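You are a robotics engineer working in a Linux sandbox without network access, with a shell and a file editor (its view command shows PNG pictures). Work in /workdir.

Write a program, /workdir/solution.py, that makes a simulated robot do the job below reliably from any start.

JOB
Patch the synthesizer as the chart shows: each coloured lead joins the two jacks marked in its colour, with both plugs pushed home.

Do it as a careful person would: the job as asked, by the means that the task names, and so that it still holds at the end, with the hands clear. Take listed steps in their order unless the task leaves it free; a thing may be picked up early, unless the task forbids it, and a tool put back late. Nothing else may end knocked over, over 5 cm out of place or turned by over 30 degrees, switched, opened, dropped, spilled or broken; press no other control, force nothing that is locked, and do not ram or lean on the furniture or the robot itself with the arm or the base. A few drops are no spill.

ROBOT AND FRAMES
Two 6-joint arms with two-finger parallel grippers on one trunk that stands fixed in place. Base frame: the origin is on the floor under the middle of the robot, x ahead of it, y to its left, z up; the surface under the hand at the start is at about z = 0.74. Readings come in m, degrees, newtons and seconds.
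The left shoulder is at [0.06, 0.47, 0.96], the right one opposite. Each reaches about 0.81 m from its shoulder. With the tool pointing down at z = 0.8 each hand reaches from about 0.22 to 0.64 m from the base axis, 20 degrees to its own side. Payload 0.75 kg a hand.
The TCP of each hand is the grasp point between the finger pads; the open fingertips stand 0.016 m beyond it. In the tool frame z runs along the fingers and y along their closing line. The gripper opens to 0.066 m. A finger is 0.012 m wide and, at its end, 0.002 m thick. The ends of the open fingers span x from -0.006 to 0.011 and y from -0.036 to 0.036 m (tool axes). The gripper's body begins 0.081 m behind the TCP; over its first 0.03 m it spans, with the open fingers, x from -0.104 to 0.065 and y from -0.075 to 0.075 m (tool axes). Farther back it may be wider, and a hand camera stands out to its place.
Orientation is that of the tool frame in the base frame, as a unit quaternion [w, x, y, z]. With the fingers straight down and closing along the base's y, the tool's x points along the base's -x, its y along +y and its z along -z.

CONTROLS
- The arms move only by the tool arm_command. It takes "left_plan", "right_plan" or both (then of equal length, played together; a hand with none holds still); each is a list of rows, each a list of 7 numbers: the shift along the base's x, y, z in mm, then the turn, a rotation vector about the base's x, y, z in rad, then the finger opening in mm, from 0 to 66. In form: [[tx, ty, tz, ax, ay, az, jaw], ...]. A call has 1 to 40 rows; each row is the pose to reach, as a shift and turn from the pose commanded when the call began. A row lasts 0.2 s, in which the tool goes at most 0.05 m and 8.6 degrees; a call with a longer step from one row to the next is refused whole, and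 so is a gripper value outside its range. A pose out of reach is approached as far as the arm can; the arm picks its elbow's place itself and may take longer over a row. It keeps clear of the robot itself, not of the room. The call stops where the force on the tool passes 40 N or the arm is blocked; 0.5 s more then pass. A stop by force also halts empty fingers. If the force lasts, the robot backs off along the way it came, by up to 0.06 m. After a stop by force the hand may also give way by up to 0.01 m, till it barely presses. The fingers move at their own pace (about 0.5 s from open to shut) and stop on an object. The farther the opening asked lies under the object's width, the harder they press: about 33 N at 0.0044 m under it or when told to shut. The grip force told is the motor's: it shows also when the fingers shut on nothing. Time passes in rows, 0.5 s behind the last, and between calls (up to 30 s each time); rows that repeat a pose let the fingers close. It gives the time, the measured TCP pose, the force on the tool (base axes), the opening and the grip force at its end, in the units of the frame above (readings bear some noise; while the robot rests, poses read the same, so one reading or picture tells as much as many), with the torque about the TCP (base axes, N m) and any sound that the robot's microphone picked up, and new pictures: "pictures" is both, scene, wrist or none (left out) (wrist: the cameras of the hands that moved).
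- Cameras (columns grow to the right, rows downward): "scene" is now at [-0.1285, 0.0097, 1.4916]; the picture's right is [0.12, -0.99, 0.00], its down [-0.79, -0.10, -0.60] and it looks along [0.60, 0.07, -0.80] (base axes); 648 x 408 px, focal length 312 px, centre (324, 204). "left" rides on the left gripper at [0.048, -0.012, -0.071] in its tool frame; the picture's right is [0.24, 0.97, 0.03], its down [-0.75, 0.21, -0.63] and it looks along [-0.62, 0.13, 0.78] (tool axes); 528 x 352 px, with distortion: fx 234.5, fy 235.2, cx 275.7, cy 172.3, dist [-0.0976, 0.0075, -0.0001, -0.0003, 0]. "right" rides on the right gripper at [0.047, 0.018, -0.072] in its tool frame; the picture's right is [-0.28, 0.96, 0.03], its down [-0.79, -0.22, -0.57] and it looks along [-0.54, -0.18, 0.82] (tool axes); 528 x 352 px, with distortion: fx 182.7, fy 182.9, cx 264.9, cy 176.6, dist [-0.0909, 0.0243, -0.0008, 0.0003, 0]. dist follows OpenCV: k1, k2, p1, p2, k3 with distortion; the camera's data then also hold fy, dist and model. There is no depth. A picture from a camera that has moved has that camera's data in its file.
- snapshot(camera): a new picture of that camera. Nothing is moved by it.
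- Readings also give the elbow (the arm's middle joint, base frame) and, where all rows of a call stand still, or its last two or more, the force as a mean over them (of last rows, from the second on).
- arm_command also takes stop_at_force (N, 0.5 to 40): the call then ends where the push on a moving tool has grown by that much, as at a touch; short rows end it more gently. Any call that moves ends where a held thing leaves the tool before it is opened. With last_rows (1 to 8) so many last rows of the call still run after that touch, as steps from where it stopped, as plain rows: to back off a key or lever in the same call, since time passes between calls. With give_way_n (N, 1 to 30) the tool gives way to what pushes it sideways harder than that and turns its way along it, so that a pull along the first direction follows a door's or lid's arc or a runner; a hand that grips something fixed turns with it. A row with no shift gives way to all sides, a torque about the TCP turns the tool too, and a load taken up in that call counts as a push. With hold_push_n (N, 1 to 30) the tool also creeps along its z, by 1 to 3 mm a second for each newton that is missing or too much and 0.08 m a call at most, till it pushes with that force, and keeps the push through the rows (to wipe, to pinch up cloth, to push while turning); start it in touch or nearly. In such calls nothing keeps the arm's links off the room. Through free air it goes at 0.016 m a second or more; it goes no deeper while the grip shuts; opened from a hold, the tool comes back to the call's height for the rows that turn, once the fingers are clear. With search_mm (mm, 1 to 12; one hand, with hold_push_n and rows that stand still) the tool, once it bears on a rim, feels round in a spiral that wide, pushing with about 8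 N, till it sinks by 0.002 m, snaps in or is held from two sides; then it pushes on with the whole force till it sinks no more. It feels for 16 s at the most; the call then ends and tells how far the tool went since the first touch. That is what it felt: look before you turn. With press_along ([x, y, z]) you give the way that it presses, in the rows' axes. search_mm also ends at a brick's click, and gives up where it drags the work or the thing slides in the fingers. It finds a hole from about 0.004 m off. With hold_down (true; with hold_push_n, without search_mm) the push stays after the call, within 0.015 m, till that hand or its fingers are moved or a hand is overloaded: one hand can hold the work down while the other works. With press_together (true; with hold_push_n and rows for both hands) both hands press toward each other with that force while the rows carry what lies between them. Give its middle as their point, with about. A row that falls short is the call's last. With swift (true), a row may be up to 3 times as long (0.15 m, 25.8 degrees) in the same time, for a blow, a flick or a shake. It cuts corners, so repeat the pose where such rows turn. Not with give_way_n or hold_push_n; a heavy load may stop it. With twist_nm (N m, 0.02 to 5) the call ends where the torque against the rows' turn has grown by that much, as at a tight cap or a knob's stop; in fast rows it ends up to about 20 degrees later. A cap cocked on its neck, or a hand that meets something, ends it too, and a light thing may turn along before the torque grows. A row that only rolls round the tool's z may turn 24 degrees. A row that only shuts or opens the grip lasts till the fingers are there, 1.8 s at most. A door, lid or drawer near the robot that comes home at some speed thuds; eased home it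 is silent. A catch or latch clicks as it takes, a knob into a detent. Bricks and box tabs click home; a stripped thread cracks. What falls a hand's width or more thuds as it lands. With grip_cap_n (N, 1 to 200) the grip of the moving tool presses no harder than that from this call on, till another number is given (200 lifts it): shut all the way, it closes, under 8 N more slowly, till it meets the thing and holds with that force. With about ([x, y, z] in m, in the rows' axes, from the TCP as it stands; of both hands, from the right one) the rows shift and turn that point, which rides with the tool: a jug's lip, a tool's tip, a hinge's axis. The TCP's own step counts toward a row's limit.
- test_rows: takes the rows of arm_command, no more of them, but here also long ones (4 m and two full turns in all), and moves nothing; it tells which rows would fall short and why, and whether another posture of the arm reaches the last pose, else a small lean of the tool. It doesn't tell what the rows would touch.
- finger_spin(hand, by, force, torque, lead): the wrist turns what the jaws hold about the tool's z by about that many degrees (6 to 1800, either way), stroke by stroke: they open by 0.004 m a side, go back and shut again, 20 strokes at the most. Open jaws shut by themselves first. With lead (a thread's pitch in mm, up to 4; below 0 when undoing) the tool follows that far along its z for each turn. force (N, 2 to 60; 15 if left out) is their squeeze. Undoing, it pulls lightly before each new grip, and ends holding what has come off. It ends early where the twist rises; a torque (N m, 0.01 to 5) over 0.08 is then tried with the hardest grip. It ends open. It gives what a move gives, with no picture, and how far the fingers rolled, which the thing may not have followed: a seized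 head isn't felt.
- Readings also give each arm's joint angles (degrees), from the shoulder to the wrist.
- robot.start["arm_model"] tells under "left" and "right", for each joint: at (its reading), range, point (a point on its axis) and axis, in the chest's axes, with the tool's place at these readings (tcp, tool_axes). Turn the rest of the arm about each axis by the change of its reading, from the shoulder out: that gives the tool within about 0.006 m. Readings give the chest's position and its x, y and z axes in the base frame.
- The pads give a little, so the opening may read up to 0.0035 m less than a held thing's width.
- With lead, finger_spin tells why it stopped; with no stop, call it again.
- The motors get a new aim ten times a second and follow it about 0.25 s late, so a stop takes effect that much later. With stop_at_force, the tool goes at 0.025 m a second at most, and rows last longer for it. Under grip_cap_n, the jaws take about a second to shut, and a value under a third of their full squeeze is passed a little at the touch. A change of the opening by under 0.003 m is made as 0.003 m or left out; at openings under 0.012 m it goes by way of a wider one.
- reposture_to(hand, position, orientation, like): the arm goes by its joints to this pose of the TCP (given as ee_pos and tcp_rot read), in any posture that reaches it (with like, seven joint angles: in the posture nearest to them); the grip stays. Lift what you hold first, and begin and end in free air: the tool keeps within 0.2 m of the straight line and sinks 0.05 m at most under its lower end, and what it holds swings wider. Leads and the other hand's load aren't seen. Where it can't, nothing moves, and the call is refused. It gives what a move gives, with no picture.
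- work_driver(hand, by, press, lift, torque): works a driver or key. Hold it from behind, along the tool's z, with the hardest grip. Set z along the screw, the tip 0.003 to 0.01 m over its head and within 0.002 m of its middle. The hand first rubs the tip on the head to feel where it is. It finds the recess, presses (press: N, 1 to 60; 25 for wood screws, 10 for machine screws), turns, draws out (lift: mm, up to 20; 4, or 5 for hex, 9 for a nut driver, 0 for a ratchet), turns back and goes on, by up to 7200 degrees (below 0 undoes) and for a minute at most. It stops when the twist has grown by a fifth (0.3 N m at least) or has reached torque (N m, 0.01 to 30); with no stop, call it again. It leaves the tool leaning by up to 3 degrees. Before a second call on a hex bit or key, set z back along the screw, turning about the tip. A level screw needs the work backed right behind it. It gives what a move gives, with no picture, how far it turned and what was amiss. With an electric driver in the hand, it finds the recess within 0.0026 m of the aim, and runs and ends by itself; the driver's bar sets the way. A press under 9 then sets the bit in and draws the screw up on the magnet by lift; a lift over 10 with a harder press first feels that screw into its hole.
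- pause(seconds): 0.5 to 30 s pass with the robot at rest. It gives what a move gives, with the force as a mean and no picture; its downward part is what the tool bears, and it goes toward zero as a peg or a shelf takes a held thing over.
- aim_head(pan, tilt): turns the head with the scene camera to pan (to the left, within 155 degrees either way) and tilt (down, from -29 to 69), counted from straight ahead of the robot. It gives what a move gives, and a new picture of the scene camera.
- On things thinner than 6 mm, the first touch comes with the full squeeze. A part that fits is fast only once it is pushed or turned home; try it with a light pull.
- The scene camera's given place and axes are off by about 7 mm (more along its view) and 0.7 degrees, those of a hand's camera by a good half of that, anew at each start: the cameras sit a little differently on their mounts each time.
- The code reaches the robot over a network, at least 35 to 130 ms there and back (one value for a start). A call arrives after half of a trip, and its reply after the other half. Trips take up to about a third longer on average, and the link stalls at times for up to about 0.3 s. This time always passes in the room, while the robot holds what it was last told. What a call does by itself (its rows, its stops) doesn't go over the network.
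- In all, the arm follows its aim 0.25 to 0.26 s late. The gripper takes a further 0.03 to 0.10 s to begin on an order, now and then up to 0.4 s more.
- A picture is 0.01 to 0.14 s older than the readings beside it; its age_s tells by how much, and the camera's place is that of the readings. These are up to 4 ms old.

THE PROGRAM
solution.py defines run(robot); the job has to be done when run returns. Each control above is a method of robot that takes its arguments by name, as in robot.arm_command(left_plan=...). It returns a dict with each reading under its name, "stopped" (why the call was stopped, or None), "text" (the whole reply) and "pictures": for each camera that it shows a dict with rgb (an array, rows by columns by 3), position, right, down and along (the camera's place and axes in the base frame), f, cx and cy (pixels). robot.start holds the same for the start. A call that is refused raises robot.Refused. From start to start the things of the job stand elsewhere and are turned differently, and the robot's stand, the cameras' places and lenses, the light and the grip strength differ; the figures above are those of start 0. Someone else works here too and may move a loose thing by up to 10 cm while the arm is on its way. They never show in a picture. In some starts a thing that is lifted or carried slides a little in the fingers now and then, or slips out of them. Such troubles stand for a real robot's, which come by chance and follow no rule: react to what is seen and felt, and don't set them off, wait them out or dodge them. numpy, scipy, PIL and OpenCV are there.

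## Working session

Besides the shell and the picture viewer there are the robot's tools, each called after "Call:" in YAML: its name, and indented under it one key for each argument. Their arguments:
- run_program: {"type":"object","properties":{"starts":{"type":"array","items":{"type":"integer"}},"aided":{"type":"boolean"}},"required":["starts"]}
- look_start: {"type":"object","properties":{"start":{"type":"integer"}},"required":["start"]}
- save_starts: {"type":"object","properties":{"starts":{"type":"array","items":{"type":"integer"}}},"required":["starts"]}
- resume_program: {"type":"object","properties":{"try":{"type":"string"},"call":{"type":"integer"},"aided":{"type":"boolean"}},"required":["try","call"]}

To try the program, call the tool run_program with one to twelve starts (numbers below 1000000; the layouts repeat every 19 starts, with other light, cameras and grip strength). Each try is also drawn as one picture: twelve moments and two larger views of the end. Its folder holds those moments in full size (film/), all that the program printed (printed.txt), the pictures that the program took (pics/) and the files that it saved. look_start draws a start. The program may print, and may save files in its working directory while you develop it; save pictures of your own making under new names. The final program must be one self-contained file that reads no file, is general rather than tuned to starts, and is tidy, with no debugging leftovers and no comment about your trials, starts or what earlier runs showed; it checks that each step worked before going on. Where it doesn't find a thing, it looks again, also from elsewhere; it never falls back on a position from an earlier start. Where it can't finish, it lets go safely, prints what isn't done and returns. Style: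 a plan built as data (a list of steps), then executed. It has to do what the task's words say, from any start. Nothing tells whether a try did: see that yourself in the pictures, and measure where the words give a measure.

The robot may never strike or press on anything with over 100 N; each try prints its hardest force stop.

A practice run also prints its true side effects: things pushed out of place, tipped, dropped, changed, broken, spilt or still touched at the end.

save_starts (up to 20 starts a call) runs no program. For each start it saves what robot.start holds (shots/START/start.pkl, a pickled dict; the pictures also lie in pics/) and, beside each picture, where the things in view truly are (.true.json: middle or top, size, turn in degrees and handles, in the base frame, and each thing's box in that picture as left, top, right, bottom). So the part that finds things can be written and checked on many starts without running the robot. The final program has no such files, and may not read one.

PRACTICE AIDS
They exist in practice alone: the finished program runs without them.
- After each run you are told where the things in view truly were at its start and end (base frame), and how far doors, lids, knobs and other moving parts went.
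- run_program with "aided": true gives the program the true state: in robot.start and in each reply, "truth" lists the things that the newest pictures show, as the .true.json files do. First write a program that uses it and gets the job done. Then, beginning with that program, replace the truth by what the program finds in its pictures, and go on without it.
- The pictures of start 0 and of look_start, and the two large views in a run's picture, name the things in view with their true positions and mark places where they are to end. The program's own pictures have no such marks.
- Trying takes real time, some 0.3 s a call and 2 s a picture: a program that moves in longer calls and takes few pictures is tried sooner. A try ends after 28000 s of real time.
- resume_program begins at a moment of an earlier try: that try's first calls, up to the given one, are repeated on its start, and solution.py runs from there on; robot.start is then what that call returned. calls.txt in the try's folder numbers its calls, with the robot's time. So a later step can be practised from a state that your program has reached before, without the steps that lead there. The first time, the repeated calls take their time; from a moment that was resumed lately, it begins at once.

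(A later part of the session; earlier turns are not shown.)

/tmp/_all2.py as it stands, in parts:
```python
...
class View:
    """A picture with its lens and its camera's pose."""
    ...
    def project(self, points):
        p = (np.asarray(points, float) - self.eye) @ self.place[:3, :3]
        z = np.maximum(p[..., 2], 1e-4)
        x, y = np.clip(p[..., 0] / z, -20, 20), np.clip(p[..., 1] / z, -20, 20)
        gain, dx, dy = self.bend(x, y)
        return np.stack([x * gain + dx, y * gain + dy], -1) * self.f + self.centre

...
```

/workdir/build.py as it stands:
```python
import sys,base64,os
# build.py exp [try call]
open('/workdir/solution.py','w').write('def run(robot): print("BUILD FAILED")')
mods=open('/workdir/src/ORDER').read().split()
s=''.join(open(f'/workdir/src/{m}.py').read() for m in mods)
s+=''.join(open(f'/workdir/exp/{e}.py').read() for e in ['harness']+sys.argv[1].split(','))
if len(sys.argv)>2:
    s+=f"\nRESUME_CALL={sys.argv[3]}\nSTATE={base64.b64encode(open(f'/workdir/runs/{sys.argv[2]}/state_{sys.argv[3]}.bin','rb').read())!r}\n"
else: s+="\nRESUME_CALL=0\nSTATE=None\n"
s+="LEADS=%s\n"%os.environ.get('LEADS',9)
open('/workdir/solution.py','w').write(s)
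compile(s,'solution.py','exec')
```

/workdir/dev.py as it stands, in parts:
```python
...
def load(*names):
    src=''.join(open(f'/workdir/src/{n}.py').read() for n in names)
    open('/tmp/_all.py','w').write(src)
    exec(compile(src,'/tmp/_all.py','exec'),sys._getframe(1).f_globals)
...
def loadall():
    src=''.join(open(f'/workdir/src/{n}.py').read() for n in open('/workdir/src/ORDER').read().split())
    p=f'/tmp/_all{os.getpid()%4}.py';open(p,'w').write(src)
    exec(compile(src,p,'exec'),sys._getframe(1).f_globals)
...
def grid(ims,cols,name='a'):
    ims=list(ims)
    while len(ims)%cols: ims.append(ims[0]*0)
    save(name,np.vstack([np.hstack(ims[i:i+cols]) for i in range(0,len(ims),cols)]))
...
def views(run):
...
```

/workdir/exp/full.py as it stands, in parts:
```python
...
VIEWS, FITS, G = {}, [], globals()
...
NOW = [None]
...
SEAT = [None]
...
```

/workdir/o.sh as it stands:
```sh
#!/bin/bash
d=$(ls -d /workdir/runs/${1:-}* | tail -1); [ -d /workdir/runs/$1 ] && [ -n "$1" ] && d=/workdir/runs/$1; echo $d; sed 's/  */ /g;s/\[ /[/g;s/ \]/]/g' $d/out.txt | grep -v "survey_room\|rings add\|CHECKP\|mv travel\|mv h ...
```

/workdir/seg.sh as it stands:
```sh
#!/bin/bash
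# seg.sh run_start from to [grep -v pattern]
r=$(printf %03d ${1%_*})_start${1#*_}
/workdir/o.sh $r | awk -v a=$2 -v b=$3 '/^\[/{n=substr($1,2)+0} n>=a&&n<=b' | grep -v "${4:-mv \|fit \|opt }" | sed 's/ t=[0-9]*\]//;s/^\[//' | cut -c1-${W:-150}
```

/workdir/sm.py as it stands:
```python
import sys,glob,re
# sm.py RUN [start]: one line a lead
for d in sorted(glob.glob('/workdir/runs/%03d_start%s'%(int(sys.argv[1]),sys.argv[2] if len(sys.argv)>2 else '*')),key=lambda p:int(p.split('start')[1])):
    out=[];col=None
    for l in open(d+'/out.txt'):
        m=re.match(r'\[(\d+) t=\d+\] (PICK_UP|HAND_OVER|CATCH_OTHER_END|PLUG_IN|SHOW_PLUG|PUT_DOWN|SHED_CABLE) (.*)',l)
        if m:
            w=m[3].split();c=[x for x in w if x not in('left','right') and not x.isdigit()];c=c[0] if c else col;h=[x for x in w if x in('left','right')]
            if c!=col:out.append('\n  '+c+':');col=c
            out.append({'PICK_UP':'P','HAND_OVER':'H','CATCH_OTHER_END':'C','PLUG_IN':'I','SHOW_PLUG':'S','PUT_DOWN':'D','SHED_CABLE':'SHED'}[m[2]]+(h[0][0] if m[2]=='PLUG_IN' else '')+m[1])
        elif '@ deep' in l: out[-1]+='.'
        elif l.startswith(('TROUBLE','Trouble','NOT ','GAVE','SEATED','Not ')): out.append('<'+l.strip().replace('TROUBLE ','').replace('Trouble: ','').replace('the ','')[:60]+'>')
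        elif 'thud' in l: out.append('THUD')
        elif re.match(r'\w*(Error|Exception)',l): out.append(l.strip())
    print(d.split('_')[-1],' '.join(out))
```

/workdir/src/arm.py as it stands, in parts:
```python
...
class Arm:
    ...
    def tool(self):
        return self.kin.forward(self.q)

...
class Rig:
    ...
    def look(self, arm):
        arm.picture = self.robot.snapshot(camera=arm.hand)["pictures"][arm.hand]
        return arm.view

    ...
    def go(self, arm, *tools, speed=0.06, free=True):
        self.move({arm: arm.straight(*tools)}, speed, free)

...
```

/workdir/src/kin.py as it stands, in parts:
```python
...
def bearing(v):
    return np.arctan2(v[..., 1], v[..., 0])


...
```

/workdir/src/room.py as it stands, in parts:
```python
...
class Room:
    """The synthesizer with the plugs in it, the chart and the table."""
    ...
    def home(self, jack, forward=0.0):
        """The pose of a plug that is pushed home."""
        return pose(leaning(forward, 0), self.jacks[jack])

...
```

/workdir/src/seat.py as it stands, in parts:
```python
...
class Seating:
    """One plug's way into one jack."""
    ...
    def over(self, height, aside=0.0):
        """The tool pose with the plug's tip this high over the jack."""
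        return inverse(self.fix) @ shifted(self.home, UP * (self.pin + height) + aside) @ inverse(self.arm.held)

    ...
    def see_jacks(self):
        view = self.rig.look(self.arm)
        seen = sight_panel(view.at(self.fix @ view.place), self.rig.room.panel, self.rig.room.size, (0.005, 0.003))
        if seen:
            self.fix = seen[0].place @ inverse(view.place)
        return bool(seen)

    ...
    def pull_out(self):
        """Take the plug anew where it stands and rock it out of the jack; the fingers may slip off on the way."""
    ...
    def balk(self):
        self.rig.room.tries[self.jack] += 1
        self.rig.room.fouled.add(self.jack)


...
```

Call:
resume_program:
  try: "030_start3"
  call: 510

```text
start 3: the program ran to its end; ended at 806 s after 25 calls; force stops 0; side effects: none; picture: runs/033_start3/film.png
truly, at the start (base frame, m): red patch lead middle [0.265, -0.342, 0.748]; red plug middle [0.336, -0.243, 0.752], turned -24.0 degrees; red plug middle [0.358, -0.292, 0.752], turned -55.0 degrees; orange patch lead middle [0.465, 0.433, 0.748]; orange plug middle [0.418, 0.333, 0.752], turned 121.0 degrees; orange plug middle [0.441, 0.319, 0.752], turned -6.0 degrees; yellow patch lead middle [0.363, 0.347, 0.748]; yellow plug middle [0.31, 0.246, 0.752], turned -4.0 degrees; yellow plug middle [0.344, 0.235, 0.752], turned -7.0 degrees; green patch lead middle [0.583, 0.421, 0.748]; green plug middle [0.547, 0.323, 0.752], turned 172.0 degrees; green plug middle [0.562, 0.304, 0.752], turned 2.0 degrees; teal patch lead middle [0.694, 0.382, 0.748]; teal plug middle [0.658, 0.266, 0.752], turned -4.0 degrees; teal plug middle [0.729, 0.274, 0.752], turned 12.0 degrees; blue patch lead middle [0.405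, -0.334, 0.748]
truly, at the end (base frame, m): red patch lead middle [0.532, 0.113, 0.839]; red plug middle [0.566, 0.164, 0.811], turned 56.0 degrees; red plug middle [0.545, 0.079, 0.811], turned 151.0 degrees; orange patch lead middle [0.57, 0.106, 0.84]; orange plug middle [0.52, 0.175, 0.811], turned 108.0 degrees; orange plug middle [0.535, 0.037, 0.811], turned 20.0 degrees; yellow patch lead middle [0.539, 0.069, 0.836]; yellow plug middle [0.555, 0.121, 0.812], turned 67.0 degrees; yellow plug middle [0.499, 0.091, 0.811], turned -15.0 degrees; green patch lead middle [0.481, 0.065, 0.915]; green plug middle [0.524, -0.005, 0.812], turned 0.0 degrees; green plug middle [0.452, 0.102, 0.811], turned 118.0 degrees; teal patch lead middle [0.695, 0.382, 0.748]; teal plug middle [0.661, 0.266, 0.752], turned 38.0 degrees; teal plug middle [0.729, 0.274, 0.752], turned 14.0 degrees; blue patch lead middle [0.412, -0.334, 0.748]
```

```bash
cd /workdir && W=200 ./seg.sh 33_3 500 600 "fit " ; cat sc.py; python - <<'E'
from dev import *
loadall()
V,F=pickle.load(open('runs/033_start3/views.pkl','rb'))
ims=[]
for n,e in V.items():
    v=View({**e['picture'],'rgb':cv2.imdecode(e['picture']['rgb'],1)},e['place']);c=v.project([.47,.06,.9]);k=2.4
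    im=cv2.warpAffine(v.rgb,np.array([[k,0,220-k*c[0]],[0,k,180-k*c[1]]]),(440,360),flags=cv2.INTER_CUBIC);cv2.putText(im,str(n),(4,13),0,.5,(255,255,0),1);ims.append(im)
grid(ims,4)
E
```

```text
512 mv main l 501 3 868 e 0.3 -0.1 1.3 F 2 -2 2 o 23.2
512 opt nearby 0.0 0.00 0.00 0.00 0.00 0.00 0.00 cpu 0.0
513 mv withdraw l 489 11 875 e -2.6 2.4 -18.6 F 14 -14 -9 o 23.2
514 SHED_CABLE left
514 opt shed_cable 3.6 -0.42 -0.19 0.11 0.00 -0.00 0.00 cpu 0.0
515 mv shed_cable l 506 -3 898 e -3.2 1.2 -18.3 F 10 -12 -10 o 23.2
516 opt nearby 0.6 0.00 0.00 0.00 0.00 0.00 0.00 cpu 0.0
517 mv withdraw l 490 8 893 e -4.7 1.0 -29.4 F 14 -17 -15 o 23.2
518 SHED_CABLE left
518 opt shed_cable 4.9 -0.42 0.45 0.13 0.00 -0.00 0.00 cpu 0.0
519 mv shed_cable l 487 -2 906 e -0.4 -0.5 0.5 F -5 3 2 o 23.2
520 opt nearby 0.1 0.00 0.00 0.00 0.00 0.00 0.00 cpu 0.0
521 mv withdraw l 474 10 903 e -7.7 -1.1 -26.8 F 16 -17 -17 o 23.2
522 SHED_CABLE left
522 opt shed_cable 2.2 -0.22 -0.22 -0.50 0.00 -0.00 0.00 cpu 0.0
523 mv shed_cable l 418 -16 928 e 0.0 0.6 -1.6 F 7 -7 -3 o 23.2
524 opt nearby 0.0 0.00 0.00 0.00 0.00 0.00 0.00 cpu 0.0
525 mv withdraw l 417 -1 947 e -1.1 -0.8 -3.7 F 7 -7 -5 o 23.2
526 opt nearby 0.0 0.00 0.00 0.00 0.00 0.00 0.00 cpu 0.0
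527 mv withdraw l 417 15 968 e -0.1 -0.3 -1.8 F 6 -6 -3 o 23.2
528 opt nearby 0.0 0.00 0.00 0.00 0.00 0.00 0.00 cpu 0.0
529 mv withdraw l 416 32 990 e -0.5 0.5 -0.8 F 6 -6 -3 o 23.2
530 opt nearby 0.0 0.00 0.00 0.00 0.00 0.00 0.00 cpu 0.0
531 mv withdraw l 416 48 1012 e -0.5 0.2 -0.5 F 6 -5 -2 o 23.2
535 rings overlook 17
from dev import *; loadall()
# sc.py cols run:n|who|last ... : head pictures zoomed on the synth
ims=[]
for spec in sys.argv[2:]:
  run,ns=spec.split(':');shot,V,F,rig=views(run);S=[n for n in V if V[n]['cam']=='scene']
  for t in ns.split(','):
    if t[0].isdigit(): a,b=(t.split('-')*2)[:2];sel=[n for n in S if int(a)<=n<=int(b)]
    elif t=='last': sel=S[-1:]
    else: sel=[n for n in S if V[n]['who']==t][1:]
    for n in sel:
        v=shot(n,colour='red').view;c=v.project(rig.room.panel[:3,3]+[.02,0,.04]);k=2.0;M=np.array([[k,0,200-k*c[0]],[0,k,140-k*c[1]]])
        im=cv2.warpAffine((255*(v.rgb/255.)**.75).astype(np.uint8),M,(400,270),flags=cv2.INTER_CUBIC);cv2.putText(im,run.split('_')[-1]+':'+str(n),(3,264),0,.45,(255,255,0),1)
        ims.append(im)
grid(ims,int(sys.argv[1]))
```

View /workdir/v/a.png

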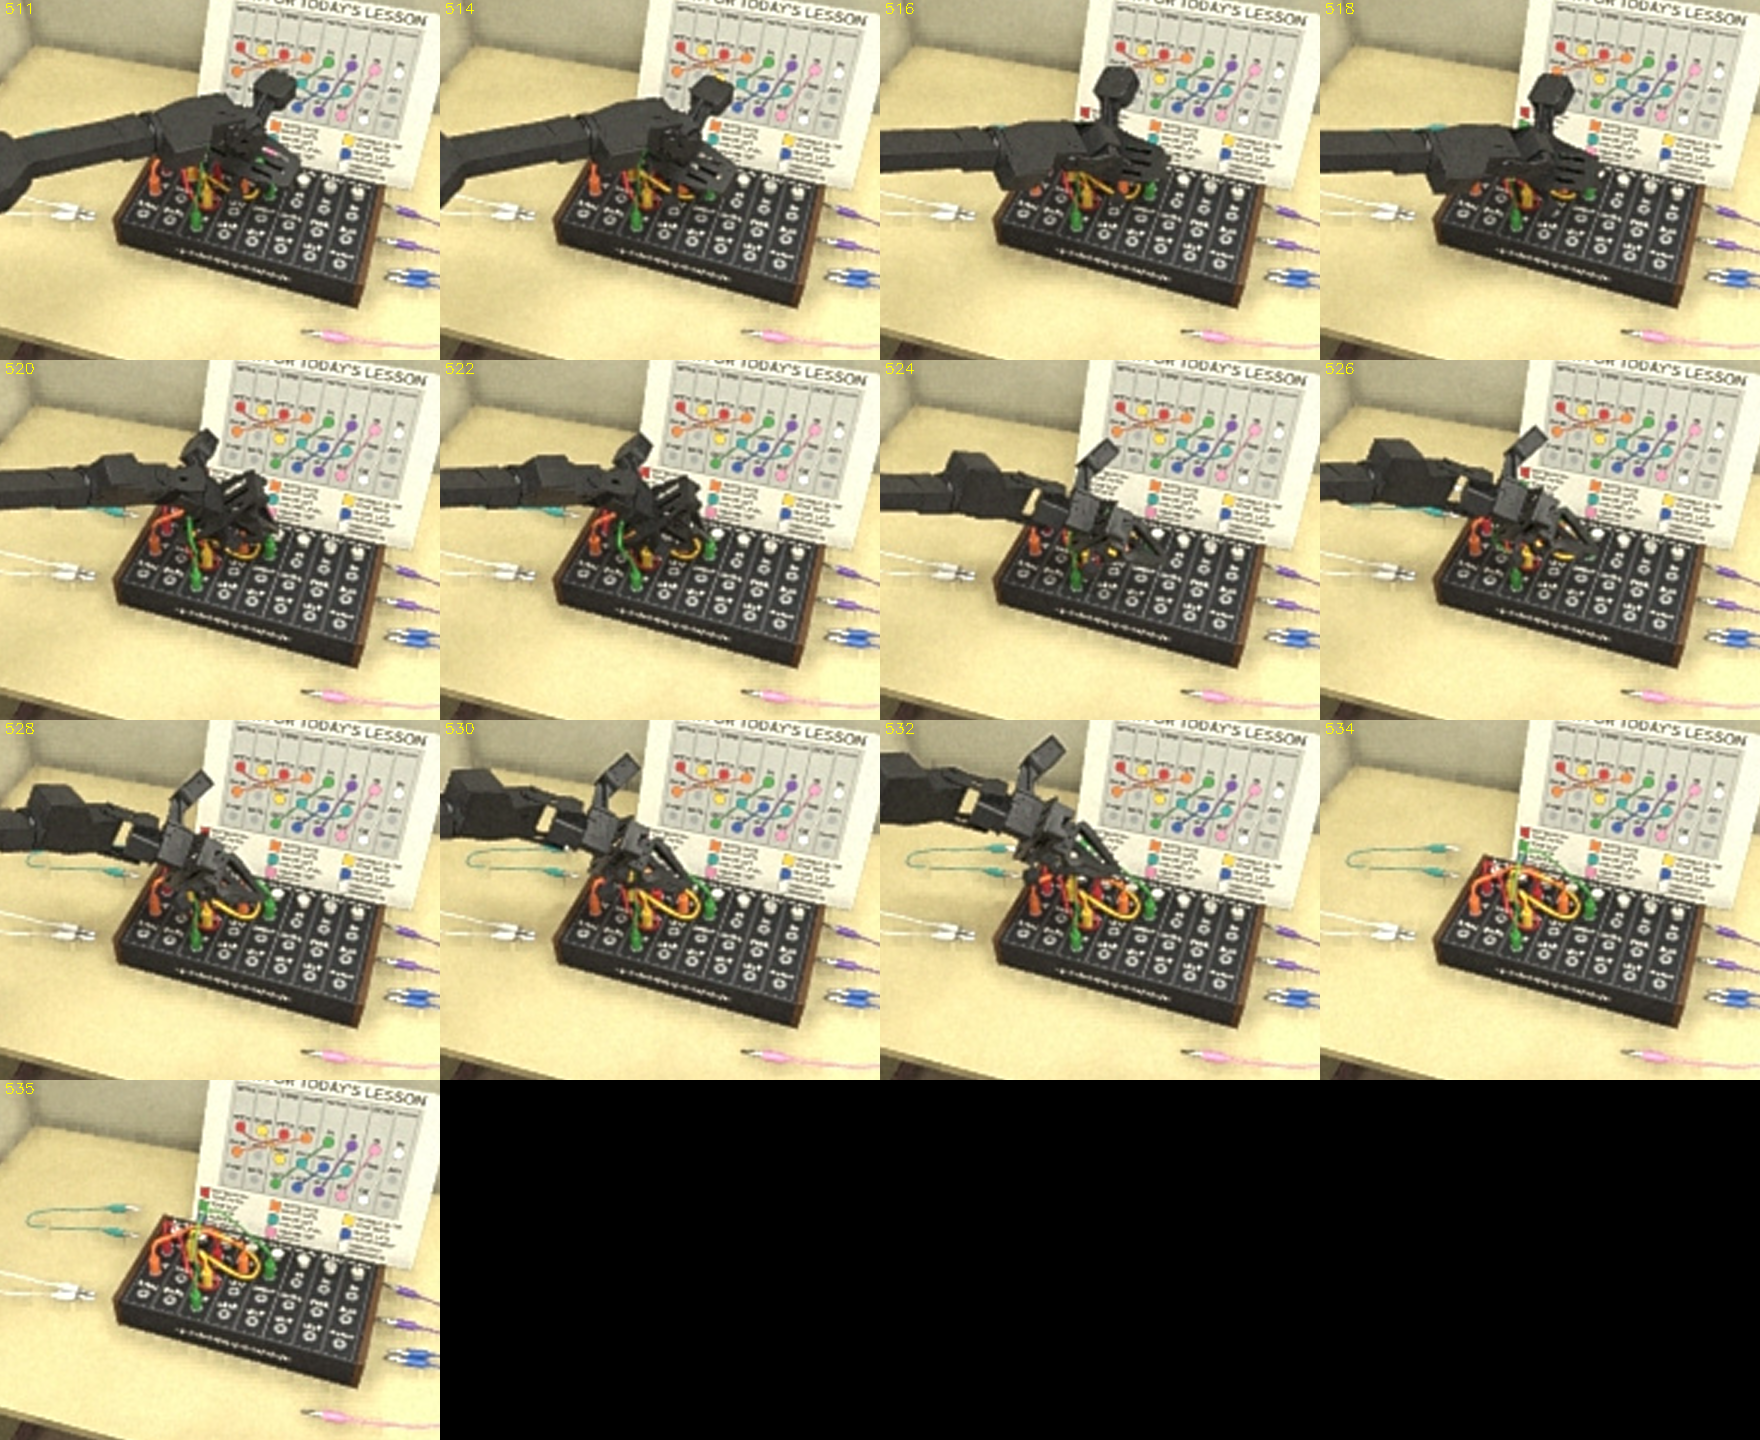

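```bash
cd /workdir && cat > exp/pull.py <<'E'
_main = main
def main(robot, state):
    global PLAN
    rig, PLAN = state
    room = rig.room
    room.__dict__ = {**Room(None, None).__dict__, **room.__dict__}
    jack = list(room.seated)[-1]; colour = room.seated.pop(jack); room.lead = NOW[0] = colour
    arm = min(rig.arms, key=lambda a: a.tool[2, 3])
    try:
        s = SEAT[0] = Seating(rig, arm, colour, jack, 0)
        s.forward = bearing(-(arm.tool @ arm.held)[:3, 0]); s.home = room.home(jack, s.forward)
        rig.go(arm, s.over(0.0)); s.see_jacks()
        rig.go(arm, s.over(-0.026), free=False)
        if s.pull_out():
            s.balk(); rig.look(arm); rig.go(arm, s.over(0.06))
    finally:
        pickle.dump((VIEWS, FITS), open("views.pkl", "wb"))
    _main(robot, state)
E
LEADS=1 python build.py full,pull 030_start12 221
```

```text
(no output)
```

Call:
resume_program:
  try: "030_start12"
  call: 221

```text
start 12: the program ran to its end; ended at 802 s after 309 calls; force stops 0; side effects: none; picture: runs/034_start12/film.png
truly, at the start (base frame, m): red patch lead middle [0.352, -0.424, 0.753]; red plug middle [0.307, -0.311, 0.756], turned 12.0 degrees; red plug middle [0.359, -0.316, 0.756], turned -2.0 degrees; orange patch lead middle [0.464, 0.326, 0.751]; orange plug middle [0.418, 0.219, 0.756], turned -4.0 degrees; orange plug middle [0.451, 0.215, 0.756], turned -14.0 degrees; yellow patch lead middle [0.395, 0.372, 0.751]; yellow plug middle [0.351, 0.267, 0.756], turned 0.0 degrees; yellow plug middle [0.386, 0.258, 0.756], turned -2.0 degrees; green patch lead middle [0.623, 0.292, 0.751]; green plug middle [0.587, 0.189, 0.756], turned 164.0 degrees; green plug middle [0.601, 0.18, 0.756], turned 150.0 degrees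; teal patch lead middle [0.626, 0.327, 0.753]; teal plug middle [0.631, 0.198, 0.756], turned 3.0 degrees; teal plug middle [0.666, 0.241, 0.756], turned 1.0 degrees; blue patch lead middle [0.388, -0.413, 0.751]
truly, at the end (base frame, m): red patch lead middle [0.478, 0.031, 0.83]; red plug middle [0.494, 0.109, 0.815], turned 62.0 degrees; red plug middle [0.484, 0.008, 0.818], turned 56.0 degrees; orange patch lead middle [0.464, 0.326, 0.751]; orange plug middle [0.418, 0.219, 0.756], turned -4.0 degrees; orange plug middle [0.451, 0.215, 0.756], turned -14.0 degrees; yellow patch lead middle [0.395, 0.372, 0.751]; yellow plug middle [0.351, 0.267, 0.756], turned 0.0 degrees; yellow plug middle [0.386, 0.258, 0.756], turned -2.0 degrees; green patch lead middle [0.623, 0.292, 0.751]; green plug middle [0.587, 0.189, 0.756], turned 164.0 degrees; green plug middle [0.601, 0.18, 0.756], turned 150.0 degrees; teal patch lead middle [0.626, 0.327, 0.753]; teal plug middle [0.631, 0.198, 0.756], turned 3.0 degrees; teal plug middle [0.666, 0.241, 0.756], turned 1.0 degrees; blue patch lead middle [0.404, -0.401, 0.751]
```

```bash
cd /workdir; python sm.py 34; W=130 ./seg.sh 34_12 220 345 "fit \|opt \|mv \|dry" ; python vw.py 5 0.75 34_12:222-300
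```

```text
start12 
  red: Il232 S239 <red plug does not find its jack> Il242. <NOT SNAPPED> <red plug does not go home> Il318...... <NOT SNAPPED> <left hand missed plug> P432 <right hand missed plug> P459 <red plug is no longer where it was seen> P477 <right hand missed plug> P500 <right hand missed plug> <GAVE UP red> <SEATED 1>
223 rings see_jacks 5
225 @ standing 0.1 0.2 3.0 0.86
227 grip l 0 13.3 F -8 9 2
227 closed held 8.8 0.0 22.7 phi 23.8
228 @ press -10 (0.02,) 0.7 -0.6 -23.7 lean 0.5 -0.2 F -12 14 -9
229 @ press -14 (0.02,) 7.9 -1.3 -5.9 lean 1.7 -0.6 F -6 7 -4
230 pulled True
232 PLUG_IN left red 2
238 held seen held 12.4 0.4 22.5 phi 23.9 lat 1.6 slid 3.3 0.88
238 aim held 12.4 0.4 22.5 phi 23.9 fix 0.0 0.0 0.0 tip -3.7 0.8 40.3
239 SHOW_PLUG left red
242 held first held 12.9 0.5 22.8 phi 31.5 lat -0.1 slid 0.1 0.86
242 slant held 12.9 0.5 22.8 phi 31.5 0.94
Trouble: the red plug does not find its jack
242 RECOVER
242 PLUG_IN left red 2
248 held seen held 13.3 0.2 22.4 phi 31.5 lat -0.2 slid 0.2 0.86
250 rings see_jacks 4
252 rings see_jacks 5
252 aim held 13.3 0.2 22.4 phi 31.5 fix 0.6 0.1 -0.1 tip 1.3 0.2 9.1
253 @ brush -0.4 -0.2 4.1 F 1 -2 3
255 @ brush 12.2 0.3 2.6 F -8 9 0
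257 @ brush 11.2 0.7 10.5 F 1 -0 -5
259 @ brush 0.1 -0.5 2.6 F 2 -2 3
261 @ brush -10.2 7.4 0.5 F 6 -7 -2
263 @ brush -10.9 7.3 12.3 F 0 -0 -5
265 @ brush 0.6 -0.4 2.6 F 1 -2 2
267 @ brush 3.3 -12.3 2.5 F -8 12 0
269 @ brush 3.0 -13.0 11.7 F 2 -2 -4
271 @ brush -0.0 0.5 0.9 F 2 -2 1
273 @ brush 3.4 11.7 0.7 F 8 -11 -3
275 @ brush 2.4 12.5 11.1 F -1 -1 -5
277 @ brush -0.4 0.1 2.8 F 1 -1 2
279 @ brush -9.5 -7.3 3.3 F -6 11 1
281 @ brush -10.8 -5.9 12.3 F 1 -1 -5
284 held seen held 13.4 0.3 22.1 phi 31.5 lat -0.4 slid 0.0 0.86
286 rings see_jacks 4
288 rings see_jacks 4
288 aim held 13.4 0.3 22.1 phi 31.5 fix 0.5 0.1 -0.4 tip 0.0 0.9 7.9
294 @ dip -0.4 -0.6 -0.7 F 0 -2 2
295 @ press 6.0 () -0.8 0.2 -1.8 lean -0.2 -0.1 F 1 0 3
296 @ deep -2.3 0.2 -11.4 9.0
296 @ press 9.0 () -2.3 0.2 -11.4 lean -0.7 -0.1 F 1 -2 7
297 @ press 14.0 (0.0,) -1.3 -0.3 -20.3 lean -0.2 -0.3 F 5 -6 15
298 @ press 14.0 (0.0,) -0.9 -0.3 -27.8 lean -0.3 -0.1 F -3 5 15
299 @ press 14.0 (0.0,) 0.1 -0.8 -29.3 lean 0.1 -0.4 F 4 -6 20
300 @ press 18.0 (0.0,) 0.2 -1.1 -30.6 lean 0.1 -0.5 F -6 7 22
301 @ press 20.0 (0.0,) 0.1 -0.6 -32.8 lean -0.0 -0.3 F -4 6 23
302 @ press 20.0 (0.0,) -0.2 -0.3 -36.0 lean -0.1 -0.2 F -3 3 23
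303 @ press 20.0 (0.0,) -0.2 -0.6 -37.5 lean -0.0 -0.3 F -1 -3 27
304 @ press 20.0 (np.float64(0.0),) 0.0 -0.5 -37.6 lean 0.1 -0.1 F 1 -5 29
305 @ press 20.0 (np.float64(0.015),) -0.4 -0.6 -37.3 lean -0.0 -0.5 F 5 -7 18
306 @ press 0.0 () -0.3 -0.2 -37.0 lean -0.0 -0.2 F -4 3 3
307 @ standing 0.1 -0.1 2.5 0.75
NOT SNAPPED
308 grip l 23 23.0 F -4 4 1
309 @ standing 0.2 -0.0 2.2 0.77
310 @ standing 0.2 -0.0 0.6 0.74
312 grip l 0 13.3 F 5 -7 1
312 closed held 8.4 0.0 20.5 phi 31.6
313 @ press -10 (0.02,) 0.1 -0.3 -27.3 lean 0.2 -0.3 F -9 13 -10
314 @ press -14 (0.02,) 0.6 -0.5 -22.5 lean 0.6 -0.5 F -10 12 -10
315 @ press -18 (0.02,) 3.8 -1.1 -10.8 lean 1.1 -0.4 F -10 13 -11
316 @ press -22 (0.02,) 16.5 -14.0 42.9 lean 4.7 -4.2 F -8 10 -1
317 pulled True
Trouble: the red plug does not go home
318 RECOVER
318 PLUG_IN left red 2
324 held seen held 8.6 0.3 19.9 phi 31.6 lat 0.9 slid 0.0 0.89
326 rings see_jacks 11
328 rings see_jacks 11
328 aim held 8.6 0.3 19.9 phi 31.6 fix 0.8 0.1 -0.3 tip 0.0 0.1 7.9
329 @ brush 0.2 1.3 1.1 F 1 -0 3
331 @ brush 14.6 0.1 1.0 F -8 8 1
333 @ brush 14.5 1.1 12.4 F 0 1 -5
335 @ brush -2.1 -0.0 2.5 F -7 7 3
337 @ brush -12.3 8.8 3.0 F 8 -8 -2
339 @ brush -12.3 8.5 14.7 F 2 -1 -4
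341 @ brush -1.5 -1.1 1.4 F 0 0 3
343 @ brush 4.6 -14.0 1.8 F -6 8 1
345 @ brush 3.4 -12.9 12.9 F 1 0 -5
```

View /workdir/v/a.png

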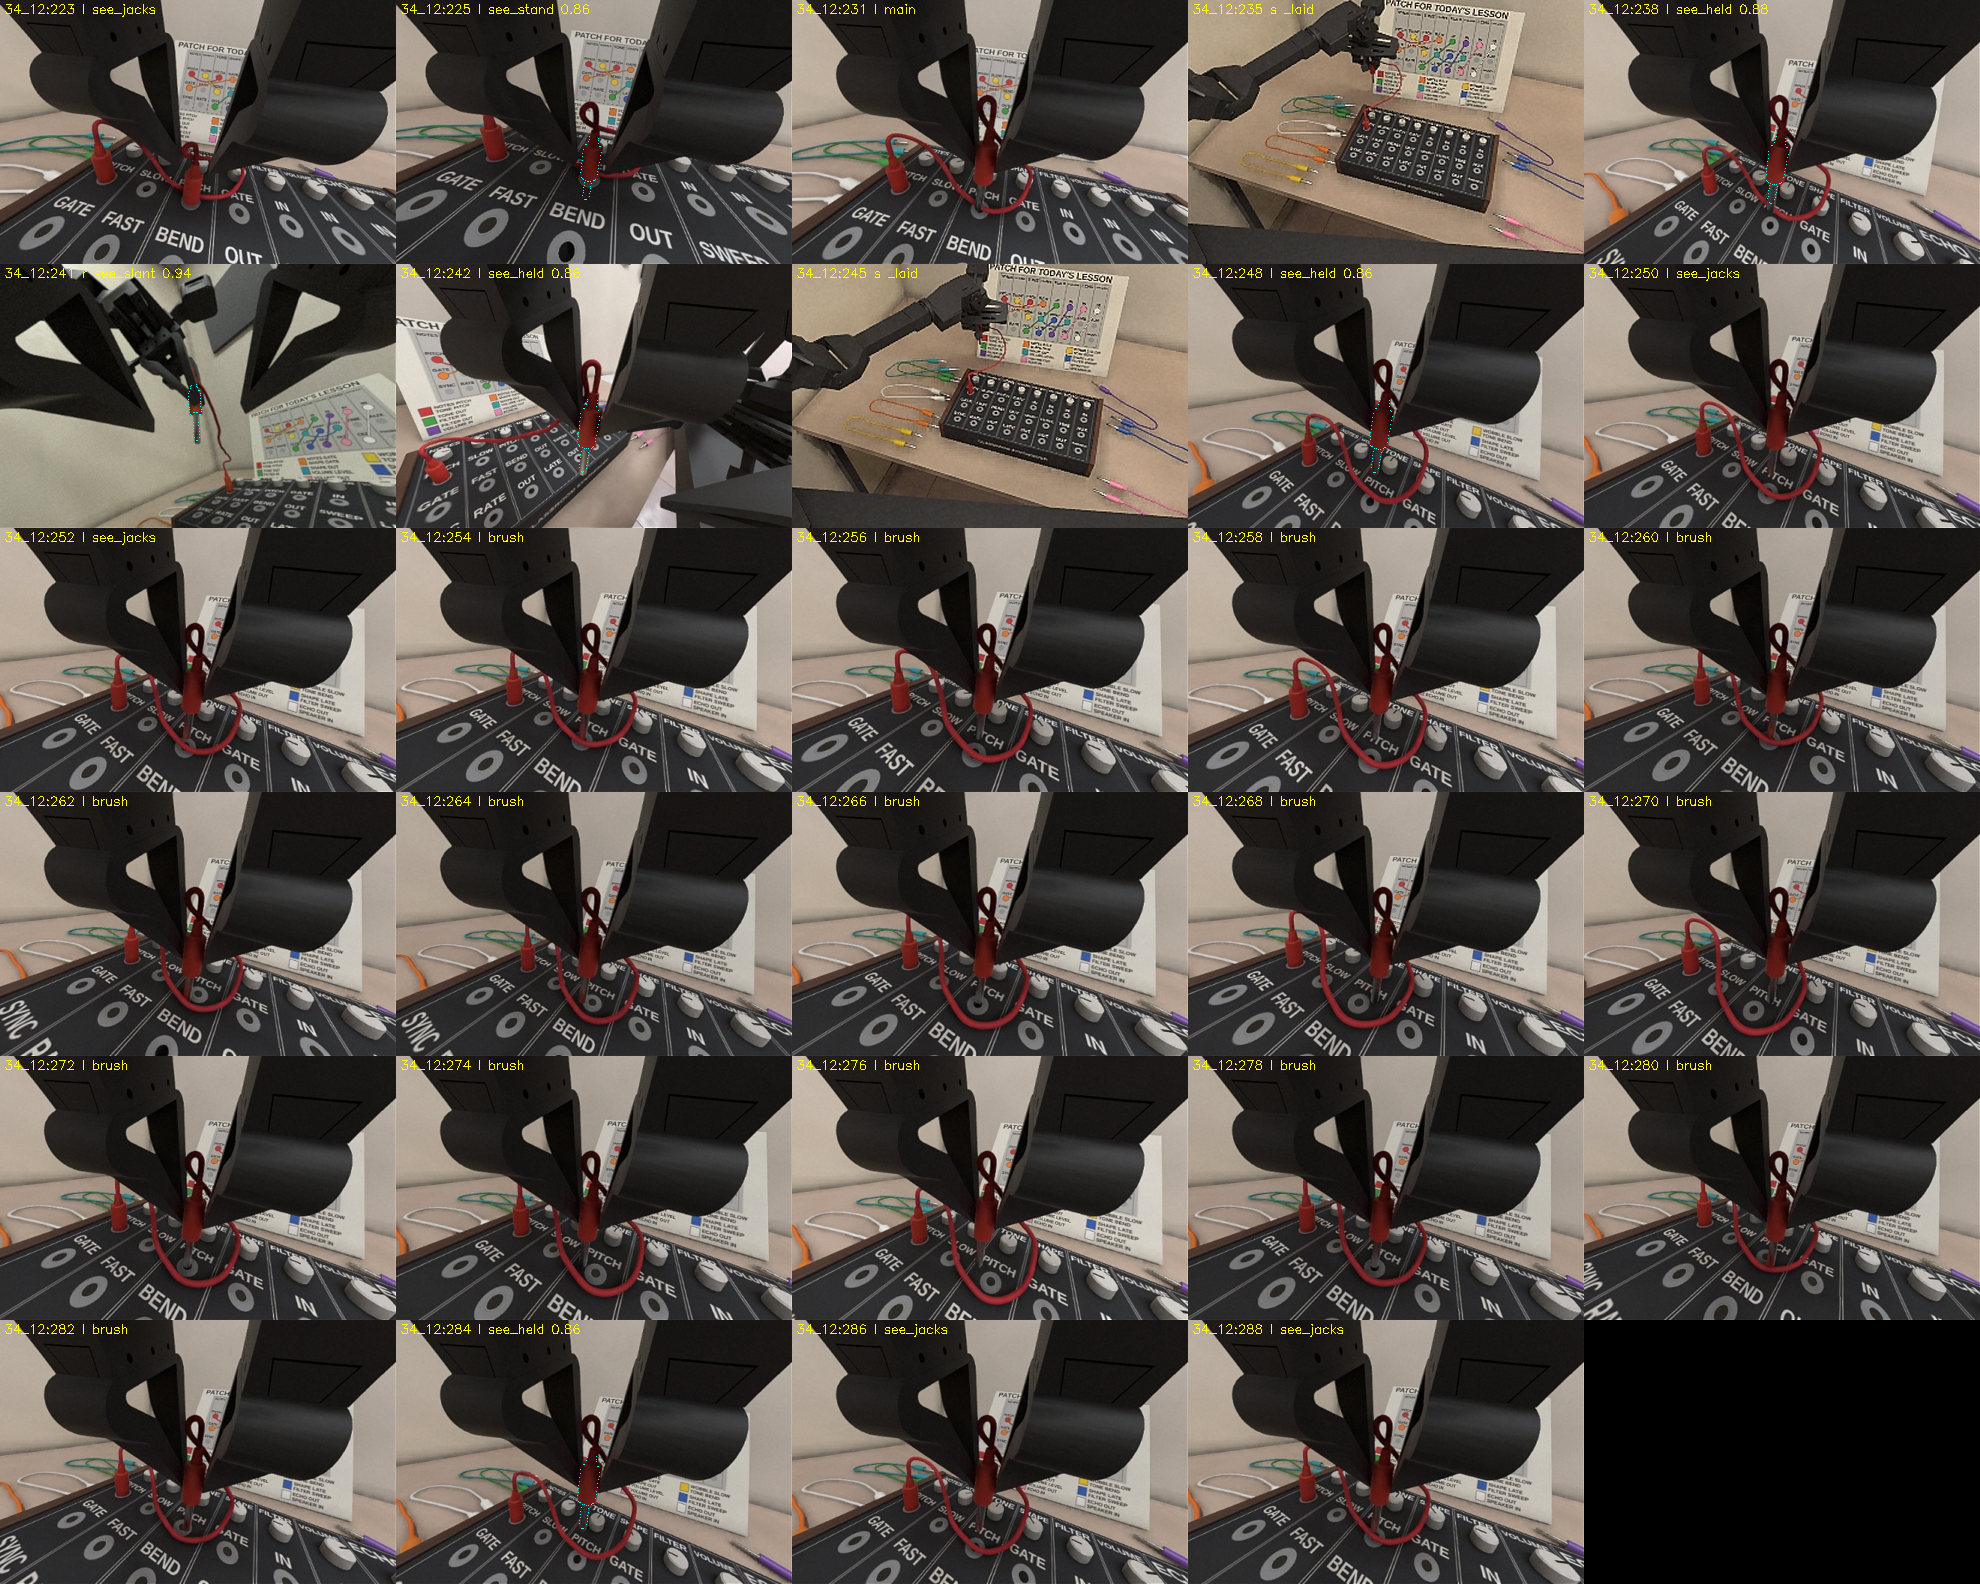

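```bash
cd /workdir && W=130 ./seg.sh 34_12 359 460 "fit \|opt \|mv \|dry\|press [69]" ; python vw.py 4 0.9 34_12:307,310,328,364,376,386,420-434
```

```text
360 held seen held 8.8 0.3 19.5 phi 31.6 lat 1.0 slid 0.0 0.90
362 rings see_jacks 11
364 rings see_jacks 11
364 aim held 8.8 0.3 19.5 phi 31.6 fix 0.8 0.0 -0.3 tip 0.5 0.2 8.0
366 @ dip -0.3 1.4 -0.4 F 0 -0 4
369 @ deep -0.3 1.4 -0.5 12.0
370 @ press 12.0 () -0.3 1.4 -0.5 lean 0.2 -0.0 F 2 -2 10
375 @ dip 1.4 -1.2 0.5 F 0 -1 3
378 @ deep 1.0 -1.2 -0.7 12.0
379 @ press 12.0 () 1.0 -1.2 -0.7 lean -0.0 -0.4 F -2 4 11
384 @ dip 5.1 0.0 3.2 F 0 -1 3
387 @ deep 5.5 -0.4 -1.4 12.0
388 @ press 12.0 () 5.5 -0.4 -1.4 lean 0.2 -0.0 F 8 -9 8
393 @ dip -0.6 -0.3 2.2 F 1 -1 3
396 @ deep -0.5 -0.3 -2.5 12.0
397 @ press 12.0 () -0.5 -0.3 -2.5 lean 0.0 -0.3 F 3 -3 13
403 @ dip 0.9 1.7 -0.6 F 0 -2 3
406 @ deep 2.8 1.3 -3.6 12.0
407 @ press 12.0 () 2.8 1.3 -3.6 lean 0.6 0.1 F 3 -5 12
413 @ dip 1.4 -2.0 1.2 F 1 -1 3
416 @ deep 4.6 -2.1 -7.4 12.0
416 @ press 12.0 () 4.6 -2.1 -7.4 lean 0.6 -1.0 F -0 -0 13
417 @ press 14.0 (0.0,) 4.0 -2.1 -7.4 lean 0.4 -1.0 F 4 -4 8
418 @ press 18.0 (0.0,) 4.0 -2.2 -7.5 lean 0.5 -1.1 F 7 -8 17
419 @ press 22.0 (0.0,) 4.1 -2.1 -7.6 lean 0.6 -1.1 F 8 -9 16
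420 @ press 26.0 (0.0,) 4.2 -2.3 -7.8 lean 0.6 -1.0 F 10 -10 23
421 @ press 30.0 (np.float64(0.015),) -11.4 1.8 -32.7 lean -3.1 -0.9 F 9 -10 16
422 @ press 0.0 () 3.6 -0.9 -32.3 lean 0.3 -0.7 F -6 10 2
423 @ standing 0.1 -1.5 -0.3 0.14
NOT SNAPPED
424 grip l 23 23.1 F -7 7 3
425 @ standing -0.0 -0.2 -1.8 0.08
426 @ standing -0.1 0.0 -1.8 0.08
428 grip l 0 5.1 F 7 -6 0
429 grip l 23.299999999999997 23.1 F 6 -6 -4
Trouble: the left hand missed the plug
430 RECOVER
432 PICK_UP red left
434 rings overlook 22
438 loose [('507 105 862', 0.47)]
443 loose [('522 -15 828', 0.63), ('477 13 826', 0.49)]
447 loose [('517 -15 830', 0.54), ('472 -10 858', 0.47)]
447 chosen 27.3 right 517 -15 830 entry 0 16.0
455 grip r 0 0.0 F 5 4 -3
456 grip r 16.0 16.0 F 11 10 -2
Trouble: the right hand missed the plug
457 RECOVER
459 PICK_UP red left
```

View /workdir/v/a.png

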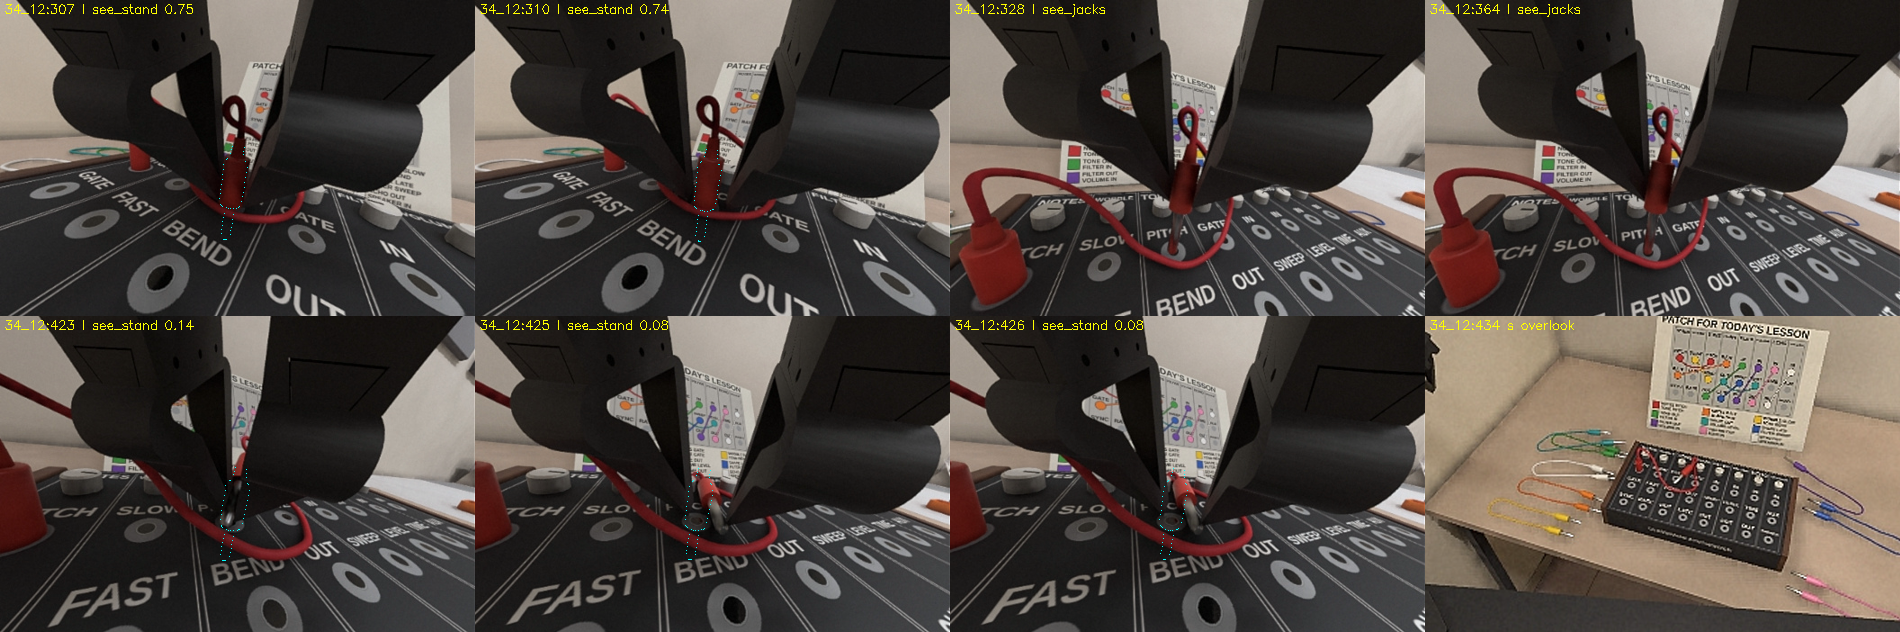

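```bash
cd /workdir && python vw.py 3 1.2 34_12:436-456
```

```text
(no output)
```

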